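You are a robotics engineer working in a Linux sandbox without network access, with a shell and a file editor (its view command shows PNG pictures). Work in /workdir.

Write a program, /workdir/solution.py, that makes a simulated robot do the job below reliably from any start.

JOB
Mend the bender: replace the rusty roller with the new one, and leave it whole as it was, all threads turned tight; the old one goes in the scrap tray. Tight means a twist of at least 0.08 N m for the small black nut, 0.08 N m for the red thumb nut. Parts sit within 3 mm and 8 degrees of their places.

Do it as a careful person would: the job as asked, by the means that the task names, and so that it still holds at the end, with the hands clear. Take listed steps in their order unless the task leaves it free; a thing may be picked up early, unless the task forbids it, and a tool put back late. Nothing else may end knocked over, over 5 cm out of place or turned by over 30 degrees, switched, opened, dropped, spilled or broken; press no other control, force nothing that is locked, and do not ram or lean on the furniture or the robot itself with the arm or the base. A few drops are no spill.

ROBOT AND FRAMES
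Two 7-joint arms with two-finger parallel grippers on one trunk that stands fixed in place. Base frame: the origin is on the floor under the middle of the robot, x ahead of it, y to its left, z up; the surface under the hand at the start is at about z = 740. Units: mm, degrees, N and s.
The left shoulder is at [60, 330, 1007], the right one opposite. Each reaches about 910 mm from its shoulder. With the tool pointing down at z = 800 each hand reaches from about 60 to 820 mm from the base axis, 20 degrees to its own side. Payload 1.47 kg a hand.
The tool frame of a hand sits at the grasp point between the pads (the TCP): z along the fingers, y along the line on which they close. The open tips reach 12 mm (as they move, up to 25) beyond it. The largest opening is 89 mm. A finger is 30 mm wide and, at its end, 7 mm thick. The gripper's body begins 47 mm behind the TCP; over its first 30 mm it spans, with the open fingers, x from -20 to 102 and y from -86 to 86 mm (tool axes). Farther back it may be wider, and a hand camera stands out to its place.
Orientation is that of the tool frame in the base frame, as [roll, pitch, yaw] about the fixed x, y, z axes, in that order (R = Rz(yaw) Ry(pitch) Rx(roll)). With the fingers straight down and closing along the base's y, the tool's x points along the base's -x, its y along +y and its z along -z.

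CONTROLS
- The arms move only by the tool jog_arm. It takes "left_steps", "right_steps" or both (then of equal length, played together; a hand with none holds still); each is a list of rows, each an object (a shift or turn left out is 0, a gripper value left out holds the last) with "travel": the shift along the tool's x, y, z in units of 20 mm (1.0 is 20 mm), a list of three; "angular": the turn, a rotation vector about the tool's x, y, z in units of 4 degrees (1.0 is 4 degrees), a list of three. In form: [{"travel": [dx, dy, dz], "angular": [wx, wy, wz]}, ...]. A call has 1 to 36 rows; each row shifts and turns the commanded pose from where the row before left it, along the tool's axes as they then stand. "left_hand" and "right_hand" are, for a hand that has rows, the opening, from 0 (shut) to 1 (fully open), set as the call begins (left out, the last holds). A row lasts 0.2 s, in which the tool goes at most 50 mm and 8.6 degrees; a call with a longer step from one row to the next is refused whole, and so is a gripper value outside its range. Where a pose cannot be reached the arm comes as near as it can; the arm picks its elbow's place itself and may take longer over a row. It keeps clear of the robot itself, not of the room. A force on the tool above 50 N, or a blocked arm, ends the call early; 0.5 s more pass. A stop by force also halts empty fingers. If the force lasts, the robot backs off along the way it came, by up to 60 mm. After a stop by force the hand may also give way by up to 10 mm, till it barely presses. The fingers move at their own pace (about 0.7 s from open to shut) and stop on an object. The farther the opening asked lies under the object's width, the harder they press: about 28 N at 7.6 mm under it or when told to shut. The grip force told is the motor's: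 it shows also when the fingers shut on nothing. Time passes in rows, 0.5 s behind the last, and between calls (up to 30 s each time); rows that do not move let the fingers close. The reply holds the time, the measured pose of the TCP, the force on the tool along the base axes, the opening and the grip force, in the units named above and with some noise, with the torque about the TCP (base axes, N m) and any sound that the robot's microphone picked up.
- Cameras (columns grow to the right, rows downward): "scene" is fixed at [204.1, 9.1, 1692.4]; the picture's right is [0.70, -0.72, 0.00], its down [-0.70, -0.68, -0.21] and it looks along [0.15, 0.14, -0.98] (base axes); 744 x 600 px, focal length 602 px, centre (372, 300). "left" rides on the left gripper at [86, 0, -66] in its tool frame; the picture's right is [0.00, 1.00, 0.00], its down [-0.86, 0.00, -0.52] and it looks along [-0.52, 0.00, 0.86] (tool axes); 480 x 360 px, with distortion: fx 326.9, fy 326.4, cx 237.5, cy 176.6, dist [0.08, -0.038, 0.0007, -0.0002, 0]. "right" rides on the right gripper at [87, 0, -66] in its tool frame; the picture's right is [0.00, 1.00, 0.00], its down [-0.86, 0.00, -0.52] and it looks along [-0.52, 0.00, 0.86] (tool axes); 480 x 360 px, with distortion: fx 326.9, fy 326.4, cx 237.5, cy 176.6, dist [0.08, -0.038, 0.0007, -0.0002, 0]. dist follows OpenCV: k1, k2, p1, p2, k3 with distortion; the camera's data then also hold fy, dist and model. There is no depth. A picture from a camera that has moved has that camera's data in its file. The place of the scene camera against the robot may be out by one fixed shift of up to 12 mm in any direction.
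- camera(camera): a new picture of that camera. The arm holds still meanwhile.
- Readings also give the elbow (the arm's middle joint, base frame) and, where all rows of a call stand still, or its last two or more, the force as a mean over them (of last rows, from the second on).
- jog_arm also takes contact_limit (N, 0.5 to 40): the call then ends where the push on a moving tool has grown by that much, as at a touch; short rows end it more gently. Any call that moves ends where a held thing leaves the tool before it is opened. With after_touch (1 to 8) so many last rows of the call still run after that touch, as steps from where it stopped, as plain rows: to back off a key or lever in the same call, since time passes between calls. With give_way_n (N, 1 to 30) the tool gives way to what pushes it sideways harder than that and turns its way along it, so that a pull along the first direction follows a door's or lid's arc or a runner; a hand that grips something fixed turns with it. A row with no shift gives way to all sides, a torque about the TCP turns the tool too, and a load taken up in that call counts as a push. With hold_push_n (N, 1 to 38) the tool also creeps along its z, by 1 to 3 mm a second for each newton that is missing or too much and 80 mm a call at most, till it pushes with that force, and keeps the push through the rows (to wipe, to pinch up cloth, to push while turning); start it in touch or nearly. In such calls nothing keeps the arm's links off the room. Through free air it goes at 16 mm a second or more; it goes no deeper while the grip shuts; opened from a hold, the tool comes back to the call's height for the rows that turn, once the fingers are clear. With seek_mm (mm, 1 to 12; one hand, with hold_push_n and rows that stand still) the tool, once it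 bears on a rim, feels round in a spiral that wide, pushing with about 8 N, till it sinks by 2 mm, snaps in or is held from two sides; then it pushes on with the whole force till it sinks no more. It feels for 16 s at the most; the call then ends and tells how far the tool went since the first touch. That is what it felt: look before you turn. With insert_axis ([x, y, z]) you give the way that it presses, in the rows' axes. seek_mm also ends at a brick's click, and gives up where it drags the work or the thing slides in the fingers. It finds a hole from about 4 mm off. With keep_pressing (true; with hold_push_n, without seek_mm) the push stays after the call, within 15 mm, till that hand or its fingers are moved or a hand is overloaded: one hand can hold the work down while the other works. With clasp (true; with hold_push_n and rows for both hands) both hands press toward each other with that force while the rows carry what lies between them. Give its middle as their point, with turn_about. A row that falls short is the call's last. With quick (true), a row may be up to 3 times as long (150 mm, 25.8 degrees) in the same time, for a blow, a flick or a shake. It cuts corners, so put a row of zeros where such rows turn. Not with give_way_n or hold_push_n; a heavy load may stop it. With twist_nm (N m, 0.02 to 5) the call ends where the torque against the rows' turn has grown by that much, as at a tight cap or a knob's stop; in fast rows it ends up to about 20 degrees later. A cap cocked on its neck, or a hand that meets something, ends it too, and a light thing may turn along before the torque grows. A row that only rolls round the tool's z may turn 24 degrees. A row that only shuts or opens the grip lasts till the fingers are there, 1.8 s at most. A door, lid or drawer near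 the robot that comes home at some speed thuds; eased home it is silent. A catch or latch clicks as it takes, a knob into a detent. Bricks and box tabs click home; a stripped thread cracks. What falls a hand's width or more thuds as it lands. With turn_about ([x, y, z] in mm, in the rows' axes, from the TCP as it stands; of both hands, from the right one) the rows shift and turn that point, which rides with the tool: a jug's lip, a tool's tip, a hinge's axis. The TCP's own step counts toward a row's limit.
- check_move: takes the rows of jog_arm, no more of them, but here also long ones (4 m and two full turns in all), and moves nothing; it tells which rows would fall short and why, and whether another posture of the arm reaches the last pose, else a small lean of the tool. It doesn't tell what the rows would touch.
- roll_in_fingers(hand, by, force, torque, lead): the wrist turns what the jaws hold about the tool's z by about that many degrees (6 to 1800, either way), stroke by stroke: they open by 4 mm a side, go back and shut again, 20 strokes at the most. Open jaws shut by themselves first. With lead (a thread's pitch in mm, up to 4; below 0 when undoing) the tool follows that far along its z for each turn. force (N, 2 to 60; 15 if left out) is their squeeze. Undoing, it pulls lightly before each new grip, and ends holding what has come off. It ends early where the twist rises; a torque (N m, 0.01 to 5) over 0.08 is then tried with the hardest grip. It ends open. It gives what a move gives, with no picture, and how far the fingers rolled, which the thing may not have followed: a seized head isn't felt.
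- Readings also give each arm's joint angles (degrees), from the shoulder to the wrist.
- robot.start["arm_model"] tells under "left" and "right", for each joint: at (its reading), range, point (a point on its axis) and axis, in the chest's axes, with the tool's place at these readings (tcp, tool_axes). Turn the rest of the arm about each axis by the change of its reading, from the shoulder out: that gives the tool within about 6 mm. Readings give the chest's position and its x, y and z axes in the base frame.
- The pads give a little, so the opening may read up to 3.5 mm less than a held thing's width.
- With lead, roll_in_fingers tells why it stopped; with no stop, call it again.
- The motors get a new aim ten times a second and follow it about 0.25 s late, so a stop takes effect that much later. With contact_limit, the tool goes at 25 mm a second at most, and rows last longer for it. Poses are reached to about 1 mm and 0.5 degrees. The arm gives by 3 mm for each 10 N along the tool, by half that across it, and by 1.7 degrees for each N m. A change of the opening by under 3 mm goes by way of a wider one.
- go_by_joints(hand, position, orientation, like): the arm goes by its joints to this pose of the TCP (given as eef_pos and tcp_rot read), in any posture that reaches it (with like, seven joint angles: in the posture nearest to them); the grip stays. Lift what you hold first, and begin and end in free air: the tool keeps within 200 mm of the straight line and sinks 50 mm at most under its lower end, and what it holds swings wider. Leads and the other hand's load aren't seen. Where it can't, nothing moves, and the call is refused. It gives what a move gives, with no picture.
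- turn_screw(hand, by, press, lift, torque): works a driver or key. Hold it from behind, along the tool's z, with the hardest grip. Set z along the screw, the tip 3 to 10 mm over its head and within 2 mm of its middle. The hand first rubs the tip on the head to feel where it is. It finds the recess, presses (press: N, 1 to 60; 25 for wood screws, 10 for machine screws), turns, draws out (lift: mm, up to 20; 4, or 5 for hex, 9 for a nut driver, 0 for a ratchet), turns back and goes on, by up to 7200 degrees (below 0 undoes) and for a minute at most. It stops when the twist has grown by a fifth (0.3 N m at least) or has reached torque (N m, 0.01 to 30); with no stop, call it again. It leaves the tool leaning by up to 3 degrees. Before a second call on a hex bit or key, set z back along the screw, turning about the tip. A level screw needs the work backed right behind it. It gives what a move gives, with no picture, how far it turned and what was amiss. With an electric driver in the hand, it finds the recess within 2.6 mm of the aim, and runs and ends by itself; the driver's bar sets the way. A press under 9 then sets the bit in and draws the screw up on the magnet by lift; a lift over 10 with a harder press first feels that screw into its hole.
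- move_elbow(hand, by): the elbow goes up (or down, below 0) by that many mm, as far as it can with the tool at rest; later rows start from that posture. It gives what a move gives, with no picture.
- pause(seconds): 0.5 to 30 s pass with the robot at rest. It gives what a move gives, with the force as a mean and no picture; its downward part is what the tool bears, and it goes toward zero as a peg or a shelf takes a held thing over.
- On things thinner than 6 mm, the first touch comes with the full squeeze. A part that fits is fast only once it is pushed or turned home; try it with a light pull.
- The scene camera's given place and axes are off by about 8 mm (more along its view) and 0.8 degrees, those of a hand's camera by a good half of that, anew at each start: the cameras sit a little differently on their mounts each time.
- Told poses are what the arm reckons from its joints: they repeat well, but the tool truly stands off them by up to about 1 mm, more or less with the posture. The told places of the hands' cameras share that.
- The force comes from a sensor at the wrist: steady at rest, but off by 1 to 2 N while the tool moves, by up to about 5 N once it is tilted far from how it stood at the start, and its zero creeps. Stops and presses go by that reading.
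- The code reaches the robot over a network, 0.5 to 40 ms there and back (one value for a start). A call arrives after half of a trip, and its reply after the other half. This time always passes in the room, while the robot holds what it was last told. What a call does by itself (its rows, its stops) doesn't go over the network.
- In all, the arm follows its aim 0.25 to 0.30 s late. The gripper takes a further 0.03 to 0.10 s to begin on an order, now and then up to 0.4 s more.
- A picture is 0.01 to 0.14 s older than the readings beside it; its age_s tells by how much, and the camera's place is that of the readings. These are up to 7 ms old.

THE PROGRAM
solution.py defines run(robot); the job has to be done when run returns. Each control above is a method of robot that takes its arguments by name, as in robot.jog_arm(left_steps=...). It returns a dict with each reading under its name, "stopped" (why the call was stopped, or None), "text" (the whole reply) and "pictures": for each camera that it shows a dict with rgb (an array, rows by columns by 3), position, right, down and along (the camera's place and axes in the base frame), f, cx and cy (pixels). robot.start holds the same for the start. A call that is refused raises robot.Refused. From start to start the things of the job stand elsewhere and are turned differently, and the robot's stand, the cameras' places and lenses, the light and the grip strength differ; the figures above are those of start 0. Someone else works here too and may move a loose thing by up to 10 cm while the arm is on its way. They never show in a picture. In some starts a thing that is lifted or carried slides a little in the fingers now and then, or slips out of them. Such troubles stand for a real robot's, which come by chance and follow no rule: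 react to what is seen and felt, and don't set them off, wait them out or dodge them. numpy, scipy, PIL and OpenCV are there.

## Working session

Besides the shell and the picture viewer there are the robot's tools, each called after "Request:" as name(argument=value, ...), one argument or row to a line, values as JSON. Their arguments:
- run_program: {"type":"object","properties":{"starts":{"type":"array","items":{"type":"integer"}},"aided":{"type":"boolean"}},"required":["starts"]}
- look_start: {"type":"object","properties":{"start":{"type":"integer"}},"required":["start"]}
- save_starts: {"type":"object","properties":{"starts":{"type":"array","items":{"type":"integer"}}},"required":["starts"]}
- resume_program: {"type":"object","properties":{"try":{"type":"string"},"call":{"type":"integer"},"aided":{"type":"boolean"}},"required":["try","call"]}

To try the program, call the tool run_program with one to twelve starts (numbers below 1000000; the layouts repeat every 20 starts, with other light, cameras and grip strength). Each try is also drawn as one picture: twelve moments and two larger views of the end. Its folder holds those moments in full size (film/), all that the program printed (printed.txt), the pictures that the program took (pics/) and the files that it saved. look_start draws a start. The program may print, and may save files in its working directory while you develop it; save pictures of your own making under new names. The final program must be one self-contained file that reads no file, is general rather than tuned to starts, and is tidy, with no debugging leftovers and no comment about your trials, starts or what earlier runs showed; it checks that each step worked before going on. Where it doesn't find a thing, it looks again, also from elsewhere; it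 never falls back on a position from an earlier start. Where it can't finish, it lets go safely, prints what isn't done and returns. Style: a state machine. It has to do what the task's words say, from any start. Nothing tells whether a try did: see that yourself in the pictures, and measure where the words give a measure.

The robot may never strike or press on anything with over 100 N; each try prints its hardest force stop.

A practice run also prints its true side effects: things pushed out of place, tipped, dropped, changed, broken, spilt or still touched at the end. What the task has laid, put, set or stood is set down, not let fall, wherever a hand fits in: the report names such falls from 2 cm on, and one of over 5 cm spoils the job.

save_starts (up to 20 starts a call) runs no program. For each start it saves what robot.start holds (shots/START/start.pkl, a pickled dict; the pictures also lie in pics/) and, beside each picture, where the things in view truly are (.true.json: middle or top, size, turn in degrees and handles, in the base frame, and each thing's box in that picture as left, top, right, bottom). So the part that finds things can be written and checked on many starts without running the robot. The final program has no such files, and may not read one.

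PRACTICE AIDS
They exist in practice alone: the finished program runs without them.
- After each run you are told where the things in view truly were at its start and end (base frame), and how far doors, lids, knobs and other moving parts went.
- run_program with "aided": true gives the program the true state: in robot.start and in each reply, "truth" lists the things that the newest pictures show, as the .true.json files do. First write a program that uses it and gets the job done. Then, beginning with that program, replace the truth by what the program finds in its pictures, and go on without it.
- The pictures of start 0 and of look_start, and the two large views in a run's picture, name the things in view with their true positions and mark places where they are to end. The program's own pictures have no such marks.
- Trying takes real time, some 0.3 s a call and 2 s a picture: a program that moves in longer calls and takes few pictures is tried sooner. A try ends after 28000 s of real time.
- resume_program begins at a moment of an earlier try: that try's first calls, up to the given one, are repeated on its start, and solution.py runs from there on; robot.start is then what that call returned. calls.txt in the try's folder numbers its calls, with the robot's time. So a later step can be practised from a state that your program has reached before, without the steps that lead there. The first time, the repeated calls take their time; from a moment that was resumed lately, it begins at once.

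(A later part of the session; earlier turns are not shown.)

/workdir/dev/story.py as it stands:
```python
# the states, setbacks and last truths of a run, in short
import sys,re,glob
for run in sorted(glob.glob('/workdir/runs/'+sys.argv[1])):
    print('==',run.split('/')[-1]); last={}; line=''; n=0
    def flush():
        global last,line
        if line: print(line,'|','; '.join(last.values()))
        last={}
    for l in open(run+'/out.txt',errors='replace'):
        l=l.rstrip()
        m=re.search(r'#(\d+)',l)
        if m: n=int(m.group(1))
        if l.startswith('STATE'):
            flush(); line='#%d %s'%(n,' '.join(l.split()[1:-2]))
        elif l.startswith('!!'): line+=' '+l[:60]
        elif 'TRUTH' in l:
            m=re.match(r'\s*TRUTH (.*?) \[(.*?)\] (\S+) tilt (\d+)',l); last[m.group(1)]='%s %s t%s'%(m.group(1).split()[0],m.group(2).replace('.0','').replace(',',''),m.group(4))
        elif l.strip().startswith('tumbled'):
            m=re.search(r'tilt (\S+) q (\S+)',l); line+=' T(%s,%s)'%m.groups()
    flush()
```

```bash
cd /workdir && ls && ls runs | tail -15 && python3 dev/story.py 030_start22 | head -120
```

```text
all.txt
dev
pics
runs
shots
solution.py
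src
start0
v
029_start30
029_start31
029_start34
029_start35
029_start37
030_start21
030_start22
030_start24
030_start25
030_start26
030_start27
030_start31
030_start32
030_start34
030_start35
== 030_start22
#0 park_left_arm None | 
#1 find_bender None | 
#5 survey None | 
#15 measure_bender None | 
#35 search scrap tray | 
#44 search new roller | 
#52 unscrew red thumb nut | white 403 70 802 t4; red 403 70 825 t1
#63 lift red thumb nut | red 402 70 837 t1
#64 put_aside red thumb nut | red 510 69 747 t1
#73 take white spacer | 
#83 lift white spacer | white 403 70 837 t4
#84 put_aside white spacer | white 401 -65 745 t2
#94 take crank | 
#104 lift crank | crank 402 35 851 t4
#105 put_aside crank | crank 471 -73 760 t0
#114 take rusty roller | 
#121 lift rusty roller | rusty 402 70 851 t0
#122 scrap rusty roller !! INJECT rusty roller scrap !! scrap: the held thing left the tool | rusty 363 114 779 t90
#126 recover rusty roller | 
#130 search rusty roller T(90.3,0.53) | 
#141 take rusty roller | 
#148 lift rusty roller | rusty 363 114 791 t90
#149 put_aside rusty roller | rusty 335 -88 758 t0
#161 search rusty roller | 
#173 take rusty roller | 
#180 lift rusty roller | rusty 334 -88 770 t0
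#181 scrap rusty roller | rusty 329 254 762 t0
#191 tighten_guides None | 
#206 take new roller | 
#216 lift new roller | new 536 -17 770 t0
#217 put_on new roller | new 403 70 778 t0
#223 leave_on_post new roller | 
#227 take crank | 
#234 lift crank | crank 471 -74 772 t0
#235 put_on crank | crank 403 36 806 t0
#240 leave_on_post crank | crank 403 35 805 t4
#244 take white spacer | 
#253 lift white spacer | white 400 -65 757 t0
#254 put_aside white spacer | white 401 -64 745 t0
#264 take white spacer | 
#272 lift white spacer | white 401 -64 757 t0
#273 put_aside white spacer | white 401 -64 745 t0
#283 take white spacer | 
#291 lift white spacer | white 400 -64 757 t0
#292 put_aside white spacer | white 400 -65 745 t0
#302 take white spacer | 
#310 lift white spacer | white 400 -65 757 t0
#311 put_aside white spacer | white 400 -64 745 t0
#321 take white spacer | 
#329 lift white spacer | white 400 -64 757 t0
#330 put_aside white spacer | white 401 -64 745 t1
#340 take white spacer | 
#348 lift white spacer | white 400 -64 757 t0
#349 put_aside white spacer | white 401 -65 745 t0
#359 take white spacer | 
#367 lift white spacer | white 400 -65 757 t0
#368 put_aside white spacer | white 401 -65 745 t0
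#378 take white spacer | 
#386 lift white spacer | white 400 -65 757 t0
#387 put_aside white spacer | white 400 -64 745 t0
#397 take white spacer | 
#405 lift white spacer | white 400 -64 757 t0
#406 put_aside white spacer | white 401 -65 745 t0
#416 take white spacer | 
#424 lift white spacer | white 401 -65 756 t0
#425 put_aside white spacer | white 401 -64 745 t0
#435 take white spacer | 
#443 lift white spacer | white 401 -64 757 t0
#444 put_aside white spacer | white 401 -64 745 t0
#454 take white spacer | 
#462 lift white spacer | white 399 -64 757 t0
#463 put_aside white spacer | white 401 -64 745 t0
#473 take white spacer | 
#481 lift white spacer | white 400 -64 757 t0
#482 put_aside white spacer | white 401 -64 745 t0
#492 take white spacer | white 400 -64 745 t0
#500 lift white spacer | white 400 -64 757 t0
#501 put_aside white spacer | white 400 -65 745 t0
#511 take white spacer | 
#519 lift white spacer | white 400 -64 758 t0
#520 put_aside white spacer | white 401 -65 745 t0
#530 take white spacer | 
#538 lift white spacer | white 401 -65 757 t0
#539 put_aside white spacer | white 401 -65 745 t0
#549 take white spacer | 
#557 lift white spacer | white 400 -65 757 t0
#558 put_aside white spacer | white 401 -64 745 t0
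#568 take white spacer | 
#576 lift white spacer | white 400 -64 757 t0
#577 put_aside white spacer | white 400 -64 745 t0
#587 take white spacer | 
#595 lift white spacer | white 400 -64 757 t0
#596 give_up white spacer | 
#596 put_aside white spacer !! Not done: the white spacer is not on the post; the red th | white 401 -64 745 t0
```

```bash
cd /workdir && wc -l src/* && cat src/g_job.py
```

```text
   79 src/a_head.py
  172 src/b_shapes.py
  133 src/c_view.py
  246 src/d_fit.py
  185 src/e_hand.py
  154 src/f_bench.py
  745 src/g_job.py
 1714 total


# ---------------------------------------------------------------- the job

SURE = 0.35             # least score of a thing in a close view
OVERVIEW = 510.0        # height of the camera over the table for a wide view
CRUISE = 46.0           # least height over the table at which the hand or its load goes sideways
OVER_POST = 92.0        # height over the table at which a part goes to and from the post
PLAY = 14.0             # how much wider than a part the fingers open
GRIP_LEANS = (0, 15, 30, -15, -28, 7, -7, 45, 75, -75, 90, -90, 115, -115)
LEAN_RANGE = (-35, 50)  # how far the hand can lean close to the table
FINE_TURNS = range(-12, 13, 4)
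GUIDE_NUT_WIDTH = 15.5
GUIDE_TWIST, NUT_TWIST = 0.11, 0.2
PECKS = [np.zeros(3)] + [radius * heading(angle) for radius, step in [(0.9, 60), (1.8, 45)]
                         for angle in range(0, 360, step)]
MOST_SETBACKS, MOST_VAIN_SEARCHES, MOST_STEPS = 20, 3, 150


class Job:
    """The state machine. Each state is a method that returns the next state."""

    def __init__(self, robot):
        self.robot = robot
        self.left, self.hand = Hand(robot, 'left'), Hand(robot, 'right')
        self.bench = Bench()
        self.mount, self.wood = np.eye(4), None
        self.overview = []
        self.part = None                    # the thing that the next state works on
        self.held, self.grasp = None, None  # the part in the fingers, and its pose in the tool's axes
        self.good_grasp = False
        self.misses = []                    # the grips that have failed since the last good one
        self.nut_level = None               # height of the shut fingers on the tight thumb nut
        self.guides_tight = self.nut_tight = False
        self.setbacks = self.vain_searches = 0

    def run(self):
        state = self.park_left_arm
        for _ in range(MOST_STEPS):
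            try:
                state = state()
            except (Setback, self.robot.Refused) as setback:
                print(f'{state.__name__}: {setback}')
                self.setbacks += 1
                state = self.recover if self.setbacks < MOST_SETBACKS else self.give_up
            if state is None:
                return
        self.give_up()

    # ------------------------------------------------------------ looking

    def look(self):
        picture = self.robot.camera(camera='right')['pictures']['right']
        if self.wood is None:
            self.wood = wood_hue(picture['rgb'])
        if self.held:
            self.held.pose = self.hand.pose @ self.grasp
        view = View(picture, self.hand.pose, self.hand.opening, self.mount, self.wood)
        self.bench.notice_moves(view)
        return view

    def look_from(self, pose):
        self.travel(pose)
        return self.look()

    def look_down_at(self, x, y, height=OVERVIEW):
        point = np.array([x, y, self.bench.level])
        return self.look_from(self.choose(camera_aimed_at(point, height, yaw, CAMERA_DOWN)
                                          for yaw in (-180, self.hand.bearing(point) - 180, -90)))

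    def look_at_post(self):
        """A view from where the hand is. It also tells anew where the bender stands against the arm."""
        view, bender = self.look(), self.bench.bender
        pose, share = fit([view], bender.blocks, bender.pose, [1.5, 1.5, 0, 0, 0, 0.3], self.bench.bodies(bender))
        if share > SURE:
            self.bench.move_bender(pose)
        return view

    def seen_on_post(self, view, part, heights, turns=FINE_TURNS):
        """The pose and score of a part on the post, near one of these heights and turns from its last pose."""
        bench, others = self.bench, self.bench.bodies(part)
        options = [bench.on_post(part, yaw_of(part.pose) + angle, height)
                   for angle in (turns if part.period else [0]) for height in heights]
        pose = max(options, key=lambda option: best_shift(
            view, *outline_in(view, part.blocks, option, others)[1:], 1)[1])
        sag = 4 * (part is bench.crank)
        pose, share = fit([view], part.blocks, pose, [0.4, 0.4, 1, 0, sag, 3 * bool(part.period)], others)
        return pose, share * min(1.0, colour_share(view, part.colour, part, pose, others) / 0.6)

    def sees_on_post(self, view, part):
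        """Whether a part shows on the post about where it was; its pose is brought up to date."""
        bench = self.bench
        pose, score = self.seen_on_post(view, part, [part.pose[2, 3] - bench.level])
        if score > SURE:
            height = pose[2, 3] - bench.level
            part.pose = bench.on_post(part, yaw_of(pose), height if height > part.seat + 2 else part.seat)
            if part is bench.crank and bench.is_low(part):
                bench.stack[0].pose = bench.on_post(bench.stack[0], yaw_of(pose))
        return score > SURE

    def seen_in_hand(self, view):
        """The pose in the tool's axes of the held part, and its score."""
        part = self.held
        pose, _ = slide_onto_edges(view, part.blocks, view.hand @ self.grasp, 5)
        pose, share = fit([view], part.blocks, pose, [2, 2, 0, 0, 0, 0], reaches=(2.5, 1.5, 1.5))
        return np.linalg.inv(view.hand) @ pose, share

    def sees(self, view, thing):
        """Whether a loose thing shows about where it was; its pose is brought up to date."""
        pose, score = settle(view, thing, thing.pose, 12, FINE_TURNS if thing.period else [0], self.bench.bodies(thing))
        if score > SURE:
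            thing.pose = pose
        return score > SURE

    def is_still_there(self, part):
        """A last look at a part before it is taken. One that is askew or hidden from here is left to the fingers."""
        if part in self.bench.stack and not part.is_askew:
            self.sees_on_post(self.look_at_post(), part)
            return True
        view = self.look()
        covered = hidden(carry(part.pose, part.skin), view.camera[:3, 3], self.bench.bodies(part))
        return covered.mean() > 0.5 or self.sees(view, part) or part.is_askew

    # ------------------------------------------------------------ getting about

    def skin(self, opening=None):
        skin = hand_skin(self.hand.opening if opening is None else opening)
        return np.vstack([skin, carry(self.grasp, self.held.skin)]) if self.held else skin

    def unwind(self):
        """Go up over everything on the table, and from there to an easy posture."""
        hand, level = self.hand, self.bench.level
        hand.rise_to(level + LEAFLET_HEIGHT + 70, shift=20)
        if hand.pose[2, 3] < level + 200:
            hand.move(pose_of(hand.pose_with(EASY_POSTURE)[:3, 3], hand.aim[:3, :3]), shift=5, contact_limit=5)
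        if hand.pose[2, 3] < level + 200:
            raise Setback('the hand does not get clear of the table')
        hand.take_posture(EASY_POSTURE)

    def choose(self, poses, opening=None, margin=8.0, least=-6.0, but=()):
        """The first of some poses of the hand that is in reach and clear by the margin, or else the clearest."""
        if self.hand.is_wound_up and not self.held:
            self.unwind()
        skin, tight = self.skin(opening), []
        for pose in filter(self.hand.wrist_allows, poses):
            clearance = self.bench.clearance(carry(pose, skin), self.held, *but)
            if clearance < margin:
                tight.append((clearance, pose))
            elif self.hand.reaches(pose):
                return pose
        for clearance, pose in sorted(tight, key=lambda option: -option[0]):
            if clearance > least and self.hand.reaches(pose):
                return pose
        raise Setback('no clear pose of the hand is in reach')

    def travel(self, goal, opening=None):
        """Go up, across and down to a pose, as low as the things on the way allow."""
        hand, bench = self.hand, self.bench
        start, end = hand.stance, hand.stance_for(goal)
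        skin = self.skin(max(hand.opening, opening or 0))
        depth = max(stance[2] - carry(pose_at(stance), skin)[:, 2].min() for stance in (start, end))

        def ways():
            for height in np.arange(CRUISE, 400, 8):
                first, last = (np.r_[stance[:2], max(stance[2], bench.level + depth + height), stance[3:]]
                               for stance in (start, end))
                yield [first, last]
                yield [first, np.r_[first[:3], last[3:]], last]
                yield [first, np.r_[last[:3], first[3:]], last]

        def is_open(way):
            poses = [pose for a, b in zip(way, way[1:]) for pose in between(a, b, 10, 8)]
            is_clear = bench.clearance(np.array([carry(pose, skin) for pose in poses]), self.held) > 10
            return is_clear and all(hand.reaches(pose_at(corner), spare=0) for corner in way[1:-1])

        near = gap(start, end) < 6 and np.abs(start - end)[3:].max() < 10
        way = [] if near else next(filter(is_open, ways()), None)
        if way is None:
            raise Setback('no clear way')
        shift = 20 if self.held else 40
        for stance in way:
            if np.abs(stance - hand.stance).max() > 1 and np.abs(stance - end).max() > 1:
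                hand.go(stance, shift=shift)
        hand.go(end, shift=shift, rest=2, opening=opening)
        if self.held and not hand.holds(self.held):
            raise Setback(f'the {self.held.name} has left the fingers')

    def grips_of(self, part):
        """The ways to take a part where it is, the best first."""
        bench, pose, leans = self.bench, part.pose, GRIP_LEANS
        if tilt_of(pose) > 150:
            pose, leans = pose @ part.flip, [-28]
        uphill = math.degrees(math.atan2(pose[2, 1], pose[2, 0]))
        if tilt_of(pose) > TOPPLED:
            spins = [uphill, uphill + 180]
        elif part is bench.crank:
            spins = [0, 180]
        else:
            first = uphill if tilt_of(pose) > ASKEW else bench.crank_yaw - yaw_of(pose)
            spins = np.arange(0, 360, part.period) if part.period else first + np.arange(0, 360, 30)
            spins = sorted(spins, key=lambda spin: abs(wrap(yaw_of(pose) + spin - bench.crank_yaw)))
        skin = hand_skin(part.width + PLAY)
        grips = [grip_of(part, pose, spin, lean) for lean in leans for spin in spins]
        grips = [grip for grip in grips if tilt_of(grip) > 130 and carry(grip, skin)[:, 2].min() > bench.level]
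        fresh = [grip for grip in grips if all(unlikeness(grip, miss) > 12 for miss in self.misses)]
        return fresh or grips

    def plan_grip(self, part, *without):
        """A grip on a part and the opening for it, narrow where there is little room; None if there is none."""
        but = [*(self.bench.stack if part in self.bench.stack else [part]), *without]
        for play, margin, least in [(PLAY, 4, 4), (9, 2, 2), (5, 2, -3)]:
            with contextlib.suppress(Setback):
                return self.choose(self.grips_of(part), part.width + play, margin, least, but), part.width + play
        return None

    def close_on(self, part, grip):
        """Go down round a part, shut the fingers, and learn how it sits in them."""
        hand, opening = self.hand, self.hand.opening
        hand.move(grip, shift=4, contact_limit=5)
        short = np.linalg.norm((hand.pose - grip)[:3, 3])
        if short < 5.5:
            hand.grip(0)
        if not hand.holds(part):
            hand.grip(opening)
            self.misses.append(grip)
            self.bench.lose(part)
            raise Setback(f'the fingers did not get round the {part.name}')
        self.misses.clear()
        self.held, self.grasp, self.good_grasp = part, np.linalg.inv(hand.pose) @ part.pose, False
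        if short < 2.5 and not (part is self.bench.crank and part.toppled):
            self.measure_grasp()

    def measure_grasp(self):
        """The pads have centred the part and turned it square to them; the camera tells the rest."""
        grasp = self.grasp
        across = np.array([0, math.copysign(1, grasp[1, 1]) if self.held is self.bench.crank else 1, 0])
        up = grasp[:3, 2] * [1, 0, 1] / math.hypot(grasp[0, 2], grasp[2, 2])
        self.grasp = pose_of(grasp[:3, 3] * [1, 0, 1], np.c_[np.cross(across, up), across, up])
        grasp, share = self.seen_in_hand(self.look())
        self.good_grasp = share > SURE and up[2] < -0.995
        if self.good_grasp:
            self.grasp = grasp

    def resting(self, axes, point):
        """The pose of the hand, with these axes, at which the held part rests on a point."""
        grip = pose_of([0, 0, 0], axes)
        middle = carry(grip @ self.grasp, self.held.middle)
        return shifted(grip, point - [*middle[:2], carry(grip, self.skin())[:, 2].min()])

    def depth_on_post(self):
        """How far the held part is below the height at which it goes to and from the post."""
        return self.bench.level + OVER_POST - carry(self.hand.pose @ self.grasp, self.held.skin)[:, 2].min()

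    def let_go(self, place):
        part, hand = self.held, self.hand
        part.place, part.pose = place, hand.pose @ self.grasp
        self.held = None
        hand.grip(part.width + PLAY)
        part.toppled = False

    def touch_down(self, grip):
        """Lower the held part till it bears on something. Returns by how much that was above the grip."""
        hand = self.hand
        hand.move(raised(grip, -5), shift=1.6, contact_limit=2.5)
        if not hand.holds(self.held):
            raise Setback(f'the {self.held.name} has left the fingers')
        return hand.pose[2, 3] - grip[2, 3]

    def leave(self, place):
        """Let go of a part that has touched down, and look at it from above."""
        part, hand = self.held, self.hand
        self.let_go(place)
        if tilt_of(part.pose) < TOPPLED:
            part.pose = self.bench.landing(part, part.pose)
        hand.go(raised(hand.aim, 40), shift=15, rest=2)
        part.place = place if not part.is_askew and self.sees(self.look(), part) else 'lost'

    def twist(self, angle, torque):
        """Turn a gripped nut clockwise, by that angle at most. Returns whether it stood against the torque."""
        hand = self.hand
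        stopped = hand.move(hand.stance - [0, 0, 0, angle, 0, 0], angle=angle / 30,
                            twist_nm=torque - min(hand.read('moment')[2], 0))
        pads_slip = not stopped and hand.read('moment')[2] > torque / 2
        return 'torque' in stopped or pads_slip

    # ------------------------------------------------------------ states: getting ready

    def park_left_arm(self):
        left = self.left
        if left.read('elbow')[2] < left.shoulder[2] + 235:
            left.use('move_elbow', by=300)
        joints = left.read('joint angles')
        left.take_posture(np.array([joints[0], 0, 12 - joints[0], 70, 0, 35, joints[6]]))
        return self.find_bender
< truncated lines 303-452 >
...      found = [sighting for view in views for sighting in self.bench.sightings(view, thing)]
            for pose, score in sorted(found, key=lambda sighting: -sighting[1])[:4]:
                if score > 0.15 and all(gap(pose[:3, 3], place) > 12 for place in tried):
                    tried.append(pose[:3, 3])
                    pose = self.confirm(thing, pose)
                    if pose is not None:
                        return pose
        return None

    def searching_views(self, thing):
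        x, y = self.bench.post[:2]
        yield self.overview if thing.pose is None else [self.look_down_at(*thing.pose[:2, 3], 300)]
        for ahead, aside in [(0, 0), (0, -200), (0, 200), (170, -120), (170, 120), (-80, -100), (-80, 100)]:
            yield [self.look_down_at(x + ahead, y + aside, 420)]

    def close_views(self, point, distance):
        """Views of a point from two sides, as far as the arm gets there."""
        outward = self.hand.bearing(point) - 180
        lean = np.interp(gap(point, self.hand.shoulder), [480, 750], [0, 35])
        for side in [(outward - 20, lean), (outward, lean + 10)], [(outward + 70, 0), (outward + 45, lean)]:
            try:
                yield self.look_from(self.choose(camera_aimed_at(point, distance + more, *way)
                                                 for more in (0, 50, 120) for way in side))
            except Setback as setback:
                print(f'no close view from one side: {setback}')

    def confirm(self, thing, near):
        """The pose of a thing, upright or not, if close views show it near the given one."""
        bench, others = self.bench, self.bench.bodies(thing)
        views = list(self.close_views(carry(near, thing.middle), 260 if thing is bench.tray else 190))
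        found = [settle(view, thing, near, 12, FINE_TURNS if thing.period else [0], others) for view in views]
        poses = [pose for pose, score in found if score > SURE]
        if poses and (thing is bench.tray or len(poses) == len(views) and gap(poses[0][:3, 3], poses[-1][:3, 3]) < 2.5):
            return poses[0]
        if len(views) < 2 or thing is bench.tray:
            return None
        pose, score = tumbled(views, thing, near, others)
        middle = carry(pose, thing.middle)
        if score < SURE + 0.03 - 0.05 * self.vain_searches or bench.clearance(middle[None], thing, bench.bender) < 0:
            return None
        level = bench.level_at(middle)
        height = level if abs(pose[2, 3] - level) < 4 else pose[2, 3]
        return pose if tilt_of(pose) > ASKEW else upright(*pose[:2, 3], height, yaw_of(pose))

    # ------------------------------------------------------------ states: handling the parts

    def take(self):
        part, bench, hand = self.part, self.bench, self.hand
        for _ in range(4):
            plan = self.plan_grip(part)
            if plan is None:
                return self.make_room
            grip, opening = plan
            self.travel(raised(grip, max(30, CRUISE - part.hold.over)), opening)
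            if not self.is_still_there(part):
                bench.lose(part)
                return self.decide
            grip = min(self.grips_of(part), key=lambda option: unlikeness(option, grip))
            if gap(grip[:3, 3], hand.aim[:3, 3]) < 3 and np.abs(grip - hand.aim)[:3, :3].max() < 0.1:
                break
        hand.go(raised(grip, hand.aim[2, 3] - grip[2, 3] - 5))
        self.close_on(part, grip)
        return self.lift

    def make_room(self):
        """Where the hand cannot get at a part, first take away the neighbour that is in the way."""
        blocked = self.part
        self.part = next((part for part in self.bench.loose_near(blocked) if self.plan_grip(blocked, part)), None)
        if self.part is None:
            raise Setback(f'the hand cannot get at the {blocked.name}')
        self.bench.strike_out(carry(self.part.pose, self.part.skin))
        return self.take

    def lift(self):
        part, bench, hand = self.held, self.bench, self.hand
        rise = self.depth_on_post() if part in bench.stack else 12
        bench.lose(part)
        part.place = 'hand'
        hand.go(raised(hand.aim, max(rise, 1)), shift=5, contact_limit=15)
        return self.decide

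    def unscrew(self):
        self.nut_tight = False
        self.grip_nut(-90)
        for _ in range(6):
            if 'come off' in self.roll_nut(-1080):
                self.held, self.good_grasp = self.bench.nut, False
                return self.lift
        raise Setback('the thumb nut does not come off')

    def grip_nut(self, yaw):
        nut = self.bench.nut
        self.travel(raised(grip_of(nut, upright(*nut.pose[:3, 3], yaw)), 30), nut.width + PLAY)
        self.look_at_post()
        grip = grip_of(nut, upright(*nut.pose[:3, 3], yaw))
        self.hand.go(raised(grip, 22))
        self.close_on(nut, grip)
        self.held = None

    def roll_nut(self, angle, **options):
        """Roll the thumb nut along its thread. Returns why that stopped; if it did not, the hand keeps up with it."""
        bench, hand, nut = self.bench, self.hand, self.bench.nut
        stopped = hand.use('roll_in_fingers', by=angle, lead=math.copysign(PITCH, angle), **options)
        if not stopped:
            height = nut.pose[2, 3] - bench.level - hand.reply['fingers rolled'] / 360 * PITCH
            nut.pose = bench.on_post(nut, 0, np.clip(height, nut.seat, THREAD_START))
            hand.go(raised(hand.aim, grip_of(nut, nut.pose)[2, 3] - hand.aim[2, 3]), shift=2)
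        return stopped

    def put_aside(self):
        """Set the held part down on bare wood; where it meets something too early, try another place."""
        part, bench, hand = self.held, self.bench, self.hand
        standing = replace(part, toppled=False)
        spare, too_high = hand_skin(standing.width + PLAY + 16), None

        def is_roomy(pose):
            points = np.vstack([carry(grip_of(standing, pose), spare), carry(pose, part.skin)])
            return bench.clearance(points, part) > (30 if part.toppled else 10)

        def grip_at(pose):
            *_, yaw, _, lean = hand.stance_for(pose @ np.linalg.inv(self.grasp))
            axes = hand_axes(yaw, np.clip(lean, *LEAN_RANGE))
            return self.resting(axes, np.r_[carry(pose, part.middle)[:2], bench.level])

        for _ in range(6):
            places = itertools.islice(filter(is_roomy, bench.free_places(standing, hand.shoulder)), 120)
            grip = self.choose(map(grip_at, places), part.width + PLAY)
            view = self.look_from(raised(grip, 30))
            if part.toppled or bench.shows_bare(view, bench.landing(part, grip @ self.grasp), part):
                early = self.touch_down(grip)
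                if early < 8 or too_high is not None and abs(early - too_high) < 3:
                    self.leave('loose')
                    return self.decide
                too_high = early
            bench.strike_out(carry(grip @ self.grasp, part.skin))
        raise Setback(f'there is no free place for the {part.name}')

    def scrap(self):
        bench, hand, tray = self.bench, self.hand, self.bench.tray
        for _ in range(4):
            floor = tray.pose[:3, 3] + [0, 0, TRAY_FLOOR]
            grip = self.choose((self.resting(hand_axes(hand.bearing(floor) - 180 + side, lean), floor)
                                for lean in (0, 12, 22, 32, 42) for side in (0, 25, -25, 50, -50)), but=[tray])
            view = self.look_from(raised(grip, 60))
            if not self.sees(view, tray):
                found = sightings(view, tray, bench.level, floor, 140, bench.bodies(tray))
                if not found or found[0][1] < SURE:
                    bench.lose(tray)
                    return self.decide
                tray.pose = found[0][0]
            tray.place = 'loose'
            if gap(tray.pose[:3, 3], floor) < 12:
                break
        hand.go(raised(grip, 22), shift=4, contact_limit=4)
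        if self.touch_down(grip) > 12:
            raise Setback('the rusty roller does not get down in the tray')
        self.leave('tray')
        return self.decide

    def tighten_guides(self):
        bench, hand = self.bench, self.hand
        for guide in GUIDES:
            nut = carry(bench.bender.pose, [*guide, GUIDE_NUT_FOOT + 1.5 + tip_reach(GUIDE_NUT_WIDTH)])
            radial = math.degrees(math.atan2(*(nut - bench.post)[1::-1]))
            yaw = min((radial, radial - 180), key=lambda angle: abs(wrap(angle + 90)))
            start = pose_of(nut, hand_axes(yaw + 12))
            self.travel(raised(start, 25), GUIDE_NUT_WIDTH + 10)
            for _ in range(40):
                hand.go(start, shift=4, contact_limit=6)
                hand.grip(0)
                if abs(hand.opening - GUIDE_NUT_WIDTH) > 3:
                    hand.grip(GUIDE_NUT_WIDTH + 10)
                    raise Setback('the fingers did not close on a small black nut')
                tight = self.twist(24, GUIDE_TWIST)
                hand.grip(GUIDE_NUT_WIDTH + 10)
                if tight:
                    break
            else:
                raise Setback('a small black nut does not get tight')
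        self.guides_tight = True
        return self.decide

    def put_on(self):
        part, bench, hand = self.held, self.bench, self.hand
        seat = THREAD_START if part is bench.nut else part.seat

        def grip_at(height, peck=np.zeros(3), twist=0.0):
            return shifted(bench.on_post(part, bench.crank_yaw + twist, height), peck) @ np.linalg.inv(self.grasp)

        if not hand.wrist_allows(grip_at(seat)):
            self.good_grasp = False
            return self.decide
        self.travel(grip_at(OVER_POST))
        grasp, share = self.seen_in_hand(self.look_at_post())
        if share < SURE or np.linalg.norm((grasp - self.grasp)[:3, 3]) > 1.4:
            self.good_grasp = False
            raise Setback(f'the {part.name} has slid in the fingers')
        self.grasp = grasp
        twists = itertools.cycle([0, 3, -3] if part is bench.crank else [0])
        height, home = POST_TOP, grip_at(seat)[2, 3]
        for peck, twist in zip(PECKS, twists):
            hand.go(grip_at(height + 2.5, peck, twist), shift=2)
            for limit in (7, 11):
                hand.move(raised(hand.aim, home - 1.5 - hand.aim[2, 3]), shift=1.5, give_way_n=1, contact_limit=limit)
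                if not hand.holds(part):
                    raise Setback(f'the {part.name} has left the fingers')
                if hand.pose[2, 3] < home + 1.5:
                    return self.start_thread if part is bench.nut else self.leave_on_post
            height = seat + hand.pose[2, 3] - home
        raise Setback(f'the {part.name} does not go on the post')

    def leave_on_post(self):
        part, bench, hand = self.held, self.bench, self.hand
        self.let_go('post')
        part.pose = bench.on_post(part, yaw_of(part.pose))
        bench.stack.append(part)
        hand.go(raised(hand.aim, 40), shift=15, rest=2)
        if not self.sees_on_post(self.look_at_post(), part):
            bench.lose(part)
        return self.decide

    def start_thread(self):
        """Turn the thumb nut under a light push till it no longer lifts off."""
        bench, hand, nut = self.bench, self.hand, self.bench.nut
        first = hand.stance
        for _ in range(4):
            here = hand.stance
            last = hand.bearing(here) + WRIST_MIDDLE - WRIST_RANGE + 10
            hand.move(np.r_[here[:3], last, 0, 0], hold_push_n=4)
            here = hand.stance
            if hand.move(here + [0, 0, 3.5, 0, 0, 0], shift=0.5, contact_limit=4):
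                self.let_go('post')
                nut.pose = bench.on_post(nut, 0, THREAD_START - 0.5)
                bench.stack.append(nut)
                return self.screw_on
            if here[2] < first[2] - 3.5:
                self.grasp = self.grasp @ nut.flip
                raise Setback('the thumb nut slides over its thread, so it is face down')
            hand.move(here, shift=0.7, contact_limit=4)
            hand.grip(nut.width + PLAY)
            hand.go(here + [0, 0, 0, 240, 0, 0])
            hand.grip(0)
        raise Setback('the thumb nut does not take to its thread')

    def screw_on(self):
        bench, hand, nut = self.bench, self.hand, self.bench.nut
        self.grip_nut(-40)
        if not any('torque' in self.roll_nut(1800, torque=NUT_TWIST) for _ in range(4)):
            print('the thumb nut turns without getting tight')
            return self.unscrew
        hand.go(raised(hand.aim, 25), shift=15)
        rise = self.feel_nut() - self.nut_level
        nut.pose = bench.on_post(nut, 0, nut.seat + max(rise, 0))
        if rise > 1.8:
            print('the thumb nut binds before it is home')
            return self.unscrew
        self.grip_nut(-60)
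        self.nut_tight = self.twist(15, NUT_TWIST)
        hand.grip(nut.width + PLAY)
        hand.go(raised(hand.aim, 30), shift=15)
        return self.decide

    # ------------------------------------------------------------ states: the end

    def inspect(self):
        """Look at the finished bender and into the tray."""
        bench = self.bench
        for yaw in (-20, -160, -90):
            self.travel(camera_aimed_at(bench.post + [0, -20, 50], 200, yaw), FULL_OPENING)
            view = self.look_at_post()
            if all(self.sees_on_post(view, part) for part in (bench.crank, bench.nut)) and self.stack_is_right():
                break
        else:
            raise Setback('the bender does not look as it did')
        if self.confirm(bench.rusty, bench.landing(bench.rusty, bench.rusty.pose)) is None:
            bench.lose(bench.tray)
            return self.decide
        return self.withdraw

    def withdraw(self):
        self.travel(self.choose(camera_aimed_at(self.bench.post, 400, yaw, 15) for yaw in (-90, -140)), FULL_OPENING)
        print('The bender is mended and the rusty roller is in the scrap tray.')

    def give_up(self):
        """Set down what is held, get clear, and tell what is left to do."""
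        bench, hand = self.bench, self.hand
        if self.held:
            with contextlib.suppress(Setback, self.robot.Refused):
                self.put_aside()
        if self.held:
            hand.move(raised(hand.aim, bench.level + 20 - hand.aim[2, 3]), shift=2, contact_limit=3)
        hand.grip(hand.opening + PLAY)
        hand.rise_to(bench.level + 250, shift=5, contact_limit=10)
        left = [f'the {part.name} is not on the post' for part in bench.goal if part not in bench.stack]
        left += ['the rusty roller is not in the tray'] * (bench.rusty.place != 'tray')
        left += ['the small black nuts are not checked'] * (not self.guides_tight)
        left += ['the thumb nut is not tight'] * (not self.nut_tight)
        print('Not done:', '; '.join(left or ['the result is not checked']))


def run(robot):
    Job(robot).run()
```

```bash
cd /workdir && sed -n 295,460p src/g_job.py
```

```text
    def find_bender(self):
        bench, bender = self.bench, self.bench.bender
        self.hand.go(raised(self.hand.aim, bench.level + 400 - self.hand.aim[2, 3]), opening=FULL_OPENING)
        for x, y in [(440, 0), (440, 200), (600, 0), (440, -200), (600, 200), (600, -200)]:
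            found = sightings(self.look_down_at(x, y), bender, bench.level, np.array([x, y]), 350)
            if found and found[0][1] > 0.3:
                bender.place, bender.pose = 'table', found[0][0]
                bench.stack = [bench.rusty, bench.crank, bench.spacer, bench.nut]
                bench.crank_yaw = yaw_of(bender.pose) - 90
                for part in bench.stack:
                    part.place, part.pose = 'post', bench.on_post(part, bench.crank_yaw)
                return self.survey
        raise Setback('the bender is not to be seen')

    def survey(self):
        x, y = self.bench.post[:2]
        self.overview = [self.look_down_at(x + ahead, y + aside) for ahead, aside in [(20, 180), (130, 0), (20, -150)]]
        self.bench.chart(self.overview)
        return self.measure_bender

    def measure_bender(self):
        """Place the bender exactly, and with it the table's level and the camera on its mount."""
        bench, bender, hand = self.bench, self.bench.bender, self.hand
        views = []
        for x, y, distance, yaw in [(0, 30, 200, -235), (-15, -20, 250, -170), (0, 20, 200, -10),
                                    (20, 0, 270, -70), (0, -10, 180, -90)]:
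            pose = camera_aimed_at(bench.post + [x, y, 45], distance, yaw)
            views.append(self.look_from(self.choose(raised(pose, rise) for rise in (0, 30, 60))))
        blocks = bender.blocks + [block.lifted(bench.nut.seat) for block in bench.nut.blocks]
        others = bench.bodies(bender, bench.nut)
        pose, share = calibrated(views, blocks, bender.pose, others)
        if share < 0.45:
            raise Setback('the views of the bender do not agree')
        bench.move_bender(pose)
        self.nut_level = self.feel_nut()
        bench.level = self.nut_level - tip_reach(0) - bench.nut.seat - bench.nut.height
        pose, _ = fit(views, blocks, raised(pose, bench.level - pose[2, 3]), [3, 3, 0, 0, 0, 1], others,
                      (3, 2, 1.5), calibrate=True)
        bench.move_bender(pose)
        self.mount = views[0].mount
        for view in self.overview:
            view.mount = self.mount
        bench.chart(self.overview)
        pose, score = self.seen_on_post(views[-2], bench.crank, [bench.crank.seat])
        if score > SURE:
            bench.crank.pose, bench.crank_yaw = pose, yaw_of(pose)
        hand.grip(FULL_OPENING)
        return self.decide

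    def feel_nut(self):
        """The height of the hand when its shut fingers rest on the thumb nut."""
        bench, hand = self.bench, self.hand
        top = bench.post + [0, 0, bench.nut.seat + bench.nut.height + tip_reach(0)]
        touch = pose_of(top, hand_axes(-90))
        self.travel(raised(touch, 16), opening=0)
        if not hand.move(raised(touch, -8), shift=1.2, contact_limit=2):
            raise Setback('the thumb nut is not to be felt')
        level = hand.pose[2, 3]
        hand.go(raised(touch, 20))
        return level

    # ------------------------------------------------------------ states: what next

    def wanted(self):
        """The part that is to go on the post next, if it is time for one."""
        bench = self.bench
        ready = self.guides_tight and bench.rusty.place == 'tray' and self.stack_is_right()
        return bench.goal[len(bench.stack)] if ready and len(bench.stack) < len(bench.goal) else None

    def stack_is_right(self):
        stack = self.bench.stack
        return stack == self.bench.goal[:len(stack)] and all(map(self.bench.is_home, stack))

    def decide(self):
        bench = self.bench
        if self.held is bench.rusty and not self.held.toppled and bench.tray.place != 'lost':
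            return self.scrap
        if self.held:
            return self.put_on if self.held is self.wanted() and self.good_grasp else self.put_aside
        self.hand.use('move_elbow', by=200)
        self.part = next((thing for thing in bench.things if thing.place == 'lost'), None)
        if self.part:
            return self.search
        self.part = next(filter(bench.lies_on_bender, bench.things), None)
        if self.part:
            return self.take
        if not self.stack_is_right():
            self.part = bench.stack[-1]
            return self.unscrew if self.part is bench.nut else self.take
        if bench.rusty.place != 'tray':
            self.part = bench.rusty
            return self.take
        if not self.guides_tight:
            return self.tighten_guides
        self.part = self.wanted()
        if self.part:
            return self.take
        return self.inspect if self.nut_tight else self.screw_on

    def recover(self):
        """After a setback: find out what the fingers hold, and get clear of the work."""
        hand, bench = self.hand, self.bench
        if self.nut_level is None:
            return self.park_left_arm
        if self.held and hand.holds(self.held):
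            if self.depth_on_post() > 3:
                self.good_grasp = False
                if hand.move(raised(hand.aim, self.depth_on_post()), shift=4, contact_limit=10):
                    self.let_go('lost')
        elif self.held:
            self.let_go('lost')
        if not self.held:
            hand.rise_to(bench.level + 120, shift=4, contact_limit=10)
        if hand.is_wound_up or not self.held:
            self.unwind()
        return self.decide

    def search(self):
        thing, bench = self.part, self.bench
        self.hand.rise_to(bench.level + 150)
        self.hand.grip(FULL_OPENING)
        searches = [self.search_table]
        if thing.seat and thing.pose is not None:
            searches.insert(gap(thing.pose[:3, 3], bench.post) > 40, self.search_post)
        for search in searches:
            pose = search(thing)
            if pose is not None:
                bench.note(thing, pose)
                return self.decide
        self.vain_searches += 1
        if self.vain_searches == MOST_VAIN_SEARCHES:
            return self.give_up
        for part in bench.loose_near(thing):
            bench.lose(part)
        raise Setback(f'the {thing.name} is not to be seen')

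    def search_post(self, part):
        bench = self.bench
        self.travel(self.choose(camera_aimed_at(bench.post + [0, -10, 60], 190, yaw) for yaw in (-30, -90)))
        turns = range(-45, 45, 6) if part.period == 90 else range(-90, 90, 4)
        pose, score = self.seen_on_post(self.look_at_post(), part, np.arange(part.seat, THREAD_START + 2, 2.5), turns)
        if score > SURE + 0.1:
            return bench.on_post(part, yaw_of(pose), pose[2, 3] - bench.level)
        return self.confirm(part, bench.on_post(part, yaw_of(part.pose), PLATE_TOP)) if part is bench.crank else None

    def search_table(self, thing):
        tried = []
        for views in self.searching_views(thing):
            found = [sighting for view in views for sighting in self.bench.sightings(view, thing)]
            for pose, score in sorted(found, key=lambda sighting: -sighting[1])[:4]:
                if score > 0.15 and all(gap(pose[:3, 3], place) > 12 for place in tried):
                    tried.append(pose[:3, 3])
                    pose = self.confirm(thing, pose)
                    if pose is not None:
                        return pose
        return None

    def searching_views(self, thing):
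        x, y = self.bench.post[:2]
        yield self.overview if thing.pose is None else [self.look_down_at(*thing.pose[:2, 3], 300)]
        for ahead, aside in [(0, 0), (0, -200), (0, 200), (170, -120), (170, 120), (-80, -100), (-80, 100)]:
            yield [self.look_down_at(x + ahead, y + aside, 420)]

    def close_views(self, point, distance):
        """Views of a point from two sides, as far as the arm gets there."""
```

```bash
cd /workdir && cat dev/o.sh; sh dev/o.sh 030_start22 '#244' 70 | cut -c1-260
```

```text
# usage: o.sh run from-pattern nlines [nth]
awk -v pat="$2" -v nth="${4:-1}" '$0~pat{c++} c>=nth' runs/$1/out.txt | sed -e 's/stopped in row \([0-9]*\) (right hand): the /r\1 /' -e "s/'//g" -e 's/  */ /g' -e 's/\[right hand out of reach.*//' -e 's/force on the tool changed by as much.*/TOUCH/' | grep -v "#[0-9]* move 0" | cut -c1-170 | head -$3
STATE take white spacer cpu 33
 #246 jog_ 1 t519 [402.7 50.4 865.8 -89.6 -0. 0.1] F [0.0, 0.0, 0.2] Mz 0.02 op 39.6 J7 -37.8 
 #247 jog_ 3 t521 [399.3 -64.1 865.2 -89.6 -0.1 0.2] F [0.0, 0.4, 0.3] Mz 0.0 op 39.6 J7 -52.2 
 #248 jog_ 4 t522 [399.8 -63.7 811.1 -90.1 -0. 0.1] F [0.5, 0.1, 0.3] Mz 0.01 op 35.6 J7 -49.2 {right_hand: 0.4} 
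 #249 pic 49
 settle white spacer [400.09 -64.54 739.9 ] yaw -134.7 tilt 0.0 q 0.87
 #250 jog_ 1 t523 [400. -64.8 805.9 -90.1 -0. 0.1] F [0.7, 0.0, 0.6] Mz 0.02 op 35.6 J7 -49.1 
 #251 jog_ 10 t525 [400. -64.3 766.9 -90.1 -0. 0.2] F [0.0, 0.1, 0.6] Mz 0.02 op 35.6 J7 -46.5 {contact_limit: 5} 
 #252 jog_ 1 t527 [399.9 -64.3 767. -90.1 -0. 0.2] F [0.4, -0.2, 0.6] Mz 0.02 op 22.0 J7 -46.5 {right_hand: 0.0} 
 #253 pic 50
 seen_in_hand white spacer [-6.06 0.87 27.08] (was [-0.34 0. 27.1 ]) q 0.00
STATE lift white spacer cpu 34
 #254 jog_ 3 t528 [399.7 -65.1 779. -90.1 -0. 0.2] F [-0.5, 0.3, 0.2] Mz 0.01 op 22.0 J7 -47.4 {contact_limit: 15} 
 TRUTH white spacer [400.0, -65.0, 757.0] 41.0 tilt 0 [752.0, 762.0]
STATE put_aside white spacer cpu 34
 #256 jog_ 2 t529 [400. -64.3 812.9 -90.1 -0. 0.1] F [0.2, 0.0, 0.0] Mz 0.02 op 22.0 J7 -49.4 
 TRUTH white spacer [401.0, -65.0, 791.0] 41.0 tilt 0 [786.0, 796.0]
 #257 jog_ 7 t531 [ 400. -63.3 812.6 -135. 0.1 0.1] F [-0.1, 0.2, 0.5] Mz 0.01 op 22.0 J7 -4.8 
 TRUTH white spacer [400.0, -64.0, 790.0] -4.0 tilt 0 [786.0, 795.0]
 #258 jog_ 3 t532 [ 400.6 -63.8 796.8 -134.9 0.1 0.1] F [0.3, 0.0, 0.4] Mz 0.01 op 22.0 J7 -4.3 
 TRUTH white spacer [401.0, -64.0, 775.0] -3.0 tilt 0 [770.0, 780.0]
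 #259 pic 51
 #260 jog_ 22 t537 [ 401.1 -63.5 767.1 -135. 0.1 0.1] F [0.4, 0.2, 0.9] Mz 0.01 op 22.0 J7 -2.8 {contact_limit: 2.5} r21 TOUCH
 TRUTH white spacer [401.0, -64.0, 745.0] -3.0 tilt 0 [740.0, 750.0]
 #261 jog_ 1 t538 [ 400. -63.9 767.1 -134.9 0.1 0.1] F [0.4, 0.3, 0.6] Mz 0.02 op 36.1 J7 -2.7 {right_hand: 0.4} 
 #262 jog_ 5 t539 [ 399.6 -63.7 807.2 -134.9 0.1 0.1] F [0.3, 0.3, 0.2] Mz 0.01 op 36.1 J7 -4.7 
 #263 pic 52
 settle white spacer [399.93 -63.8 739.9 ] yaw -135.0 tilt 0.0 q 0.76
STATE take white spacer cpu 34
 #266 jog_ 1 t541 [ 400.6 -63.7 810.2 -135. 0.1 0.2] F [0.1, -0.1, 0.4] Mz 0.01 op 36.1 J7 -4.8 
 #267 jog_ 9 t544 [400.4 -64.1 810.4 -89.8 -0. 0.2] F [0.2, 0.3, 0.4] Mz 0.01 op 36.1 J7 -49.3 {right_hand: 0.4} 
 #268 pic 53
 settle white spacer [399.91 -63.65 739.9 ] yaw -135.0 tilt 0.0 q 0.77
 #269 jog_ 1 t544 [400.1 -64.1 805.1 -89.9 0. 0.1] F [0.6, 0.1, 0.3] Mz 0.01 op 36.1 J7 -49.0 
 #270 jog_ 10 t547 [399.8 -63.7 767.4 -89.9 0. 0.2] F [0.3, 0.1, 0.7] Mz 0.0 op 36.1 J7 -46.3 {contact_limit: 5} 
 #271 jog_ 1 t548 [399.8 -63.8 767.5 -89.9 0. 0.2] F [0.5, -0.2, 0.9] Mz 0.01 op 21.6 J7 -46.3 {right_hand: 0.0} 
 #272 pic 54
 seen_in_hand white spacer [-3.22 -1.89 27.59] (was [ 0.05 0. 27.6 ]) q 0.00
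STATE lift white spacer cpu 34
 #273 jog_ 3 t550 [400.4 -63.8 779.7 -89.9 0. 0.2] F [0.1, 0.0, -0.1] Mz 0.01 op 21.6 J7 -47.2 {contact_limit: 15} 
 TRUTH white spacer [401.0, -64.0, 757.0] -3.0 tilt 0 [752.0, 762.0]
STATE put_aside white spacer cpu 34
 #275 jog_ 2 t550 [399.6 -63.8 813.1 -89.8 0. 0.2] F [0.5, 0.1, 0.3] Mz 0.01 op 21.6 J7 -49.3 
 TRUTH white spacer [400.0, -64.0, 791.0] -3.0 tilt 0 [786.0, 795.0]
 #276 jog_ 7 t552 [ 400.1 -64.3 813.1 -134.7 0.1 0.2] F [0.3, -0.2, 0.6] Mz 0.0 op 21.6 J7 -5.2 
 TRUTH white spacer [400.0, -64.0, 790.0] -48.0 tilt 0 [786.0, 795.0]
 #277 jog_ 3 t554 [ 399.6 -64.2 796.9 -134.5 0.1 0.1] F [0.4, 0.3, 0.3] Mz 0.01 op 21.6 J7 -4.5 
 TRUTH white spacer [400.0, -65.0, 774.0] -47.0 tilt 0 [769.0, 779.0]
 #278 pic 55
 #279 jog_ 22 t558 [ 400.1 -63.8 767.8 -134.5 0.1 0.2] F [0.4, 0.2, 0.4] Mz 0.0 op 21.6 J7 -2.8 {contact_limit: 2.5} r21 TOUCH
 TRUTH white spacer [401.0, -64.0, 745.0] -47.0 tilt 0 [740.0, 750.0]
 #280 jog_ 1 t560 [ 400.1 -63.8 767.7 -134.5 0.1 0.2] F [0.3, 0.2, 0.2] Mz 0.01 op 35.6 J7 -2.8 {right_hand: 0.4} 
 #281 jog_ 5 t561 [ 399.9 -64.1 807.2 -134.5 0.1 0.2] F [0.8, 0.3, 0.3] Mz 0.01 op 35.6 J7 -5.0 
 #282 pic 56
 settle white spacer [399.38 -63.59 739.9 ] yaw -134.5 tilt 0.0 q 0.78
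STATE take white spacer cpu 34
 #285 jog_ 1 t563 [ 400.1 -64.3 810.7 -134.5 0.1 0.2] F [0.2, -0.1, 0.0] Mz 0.01 op 35.6 J7 -5.1 
 #286 jog_ 8 t565 [399.6 -64.2 811.5 -89.8 0. 0.2] F [0.6, 0.3, 0.7] Mz 0.01 op 35.6 J7 -49.1 {right_hand: 0.4} 
 #287 pic 57
 settle white spacer [399.38 -63.72 739.9 ] yaw -134.5 tilt 0.0 q 0.80
 #288 jog_ 1 t566 [399.5 -64.1 806.2 -89.9 0.1 0.1] F [0.8, 0.1, 0.6] Mz 0.02 op 35.6 J7 -48.8 
 #289 jog_ 10 t568 [399.8 -63. 766.8 -89.9 -0. 0.2] F [0.4, 0.3, 0.4] Mz 0.02 op 35.6 J7 -45.8 {contact_limit: 5} 
 #290 jog_ 1 t570 [399.8 -64. 766.9 -89.9 -0. 0.2] F [0.3, 0.1, 0.6] Mz 0.01 op 22.0 J7 -45.9 {right_hand: 0.0} 
 #291 pic 58
 seen_in_hand white spacer [-6.49 -2.9 26.98] (was [ 0.19 -0. 27. ]) q 0.00
STATE lift white spacer cpu 34
 #292 jog_ 3 t571 [399.4 -63.7 779.2 -89.8 -0. 0.2] F [0.3, 0.2, 0.1] Mz 0.01 op 22.0 J7 -46.8 {contact_limit: 15} 
 TRUTH white spacer [400.0, -64.0, 757.0] -47.0 tilt 0 [752.0, 762.0]
STATE put_aside white spacer cpu 34
 #294 jog_ 2 t572 [399.2 -63.9 812.4 -89.9 0. 0.2] F [0.4, 0.1, 0.2] Mz 0.01 op 22.0 J7 -49.1 
```

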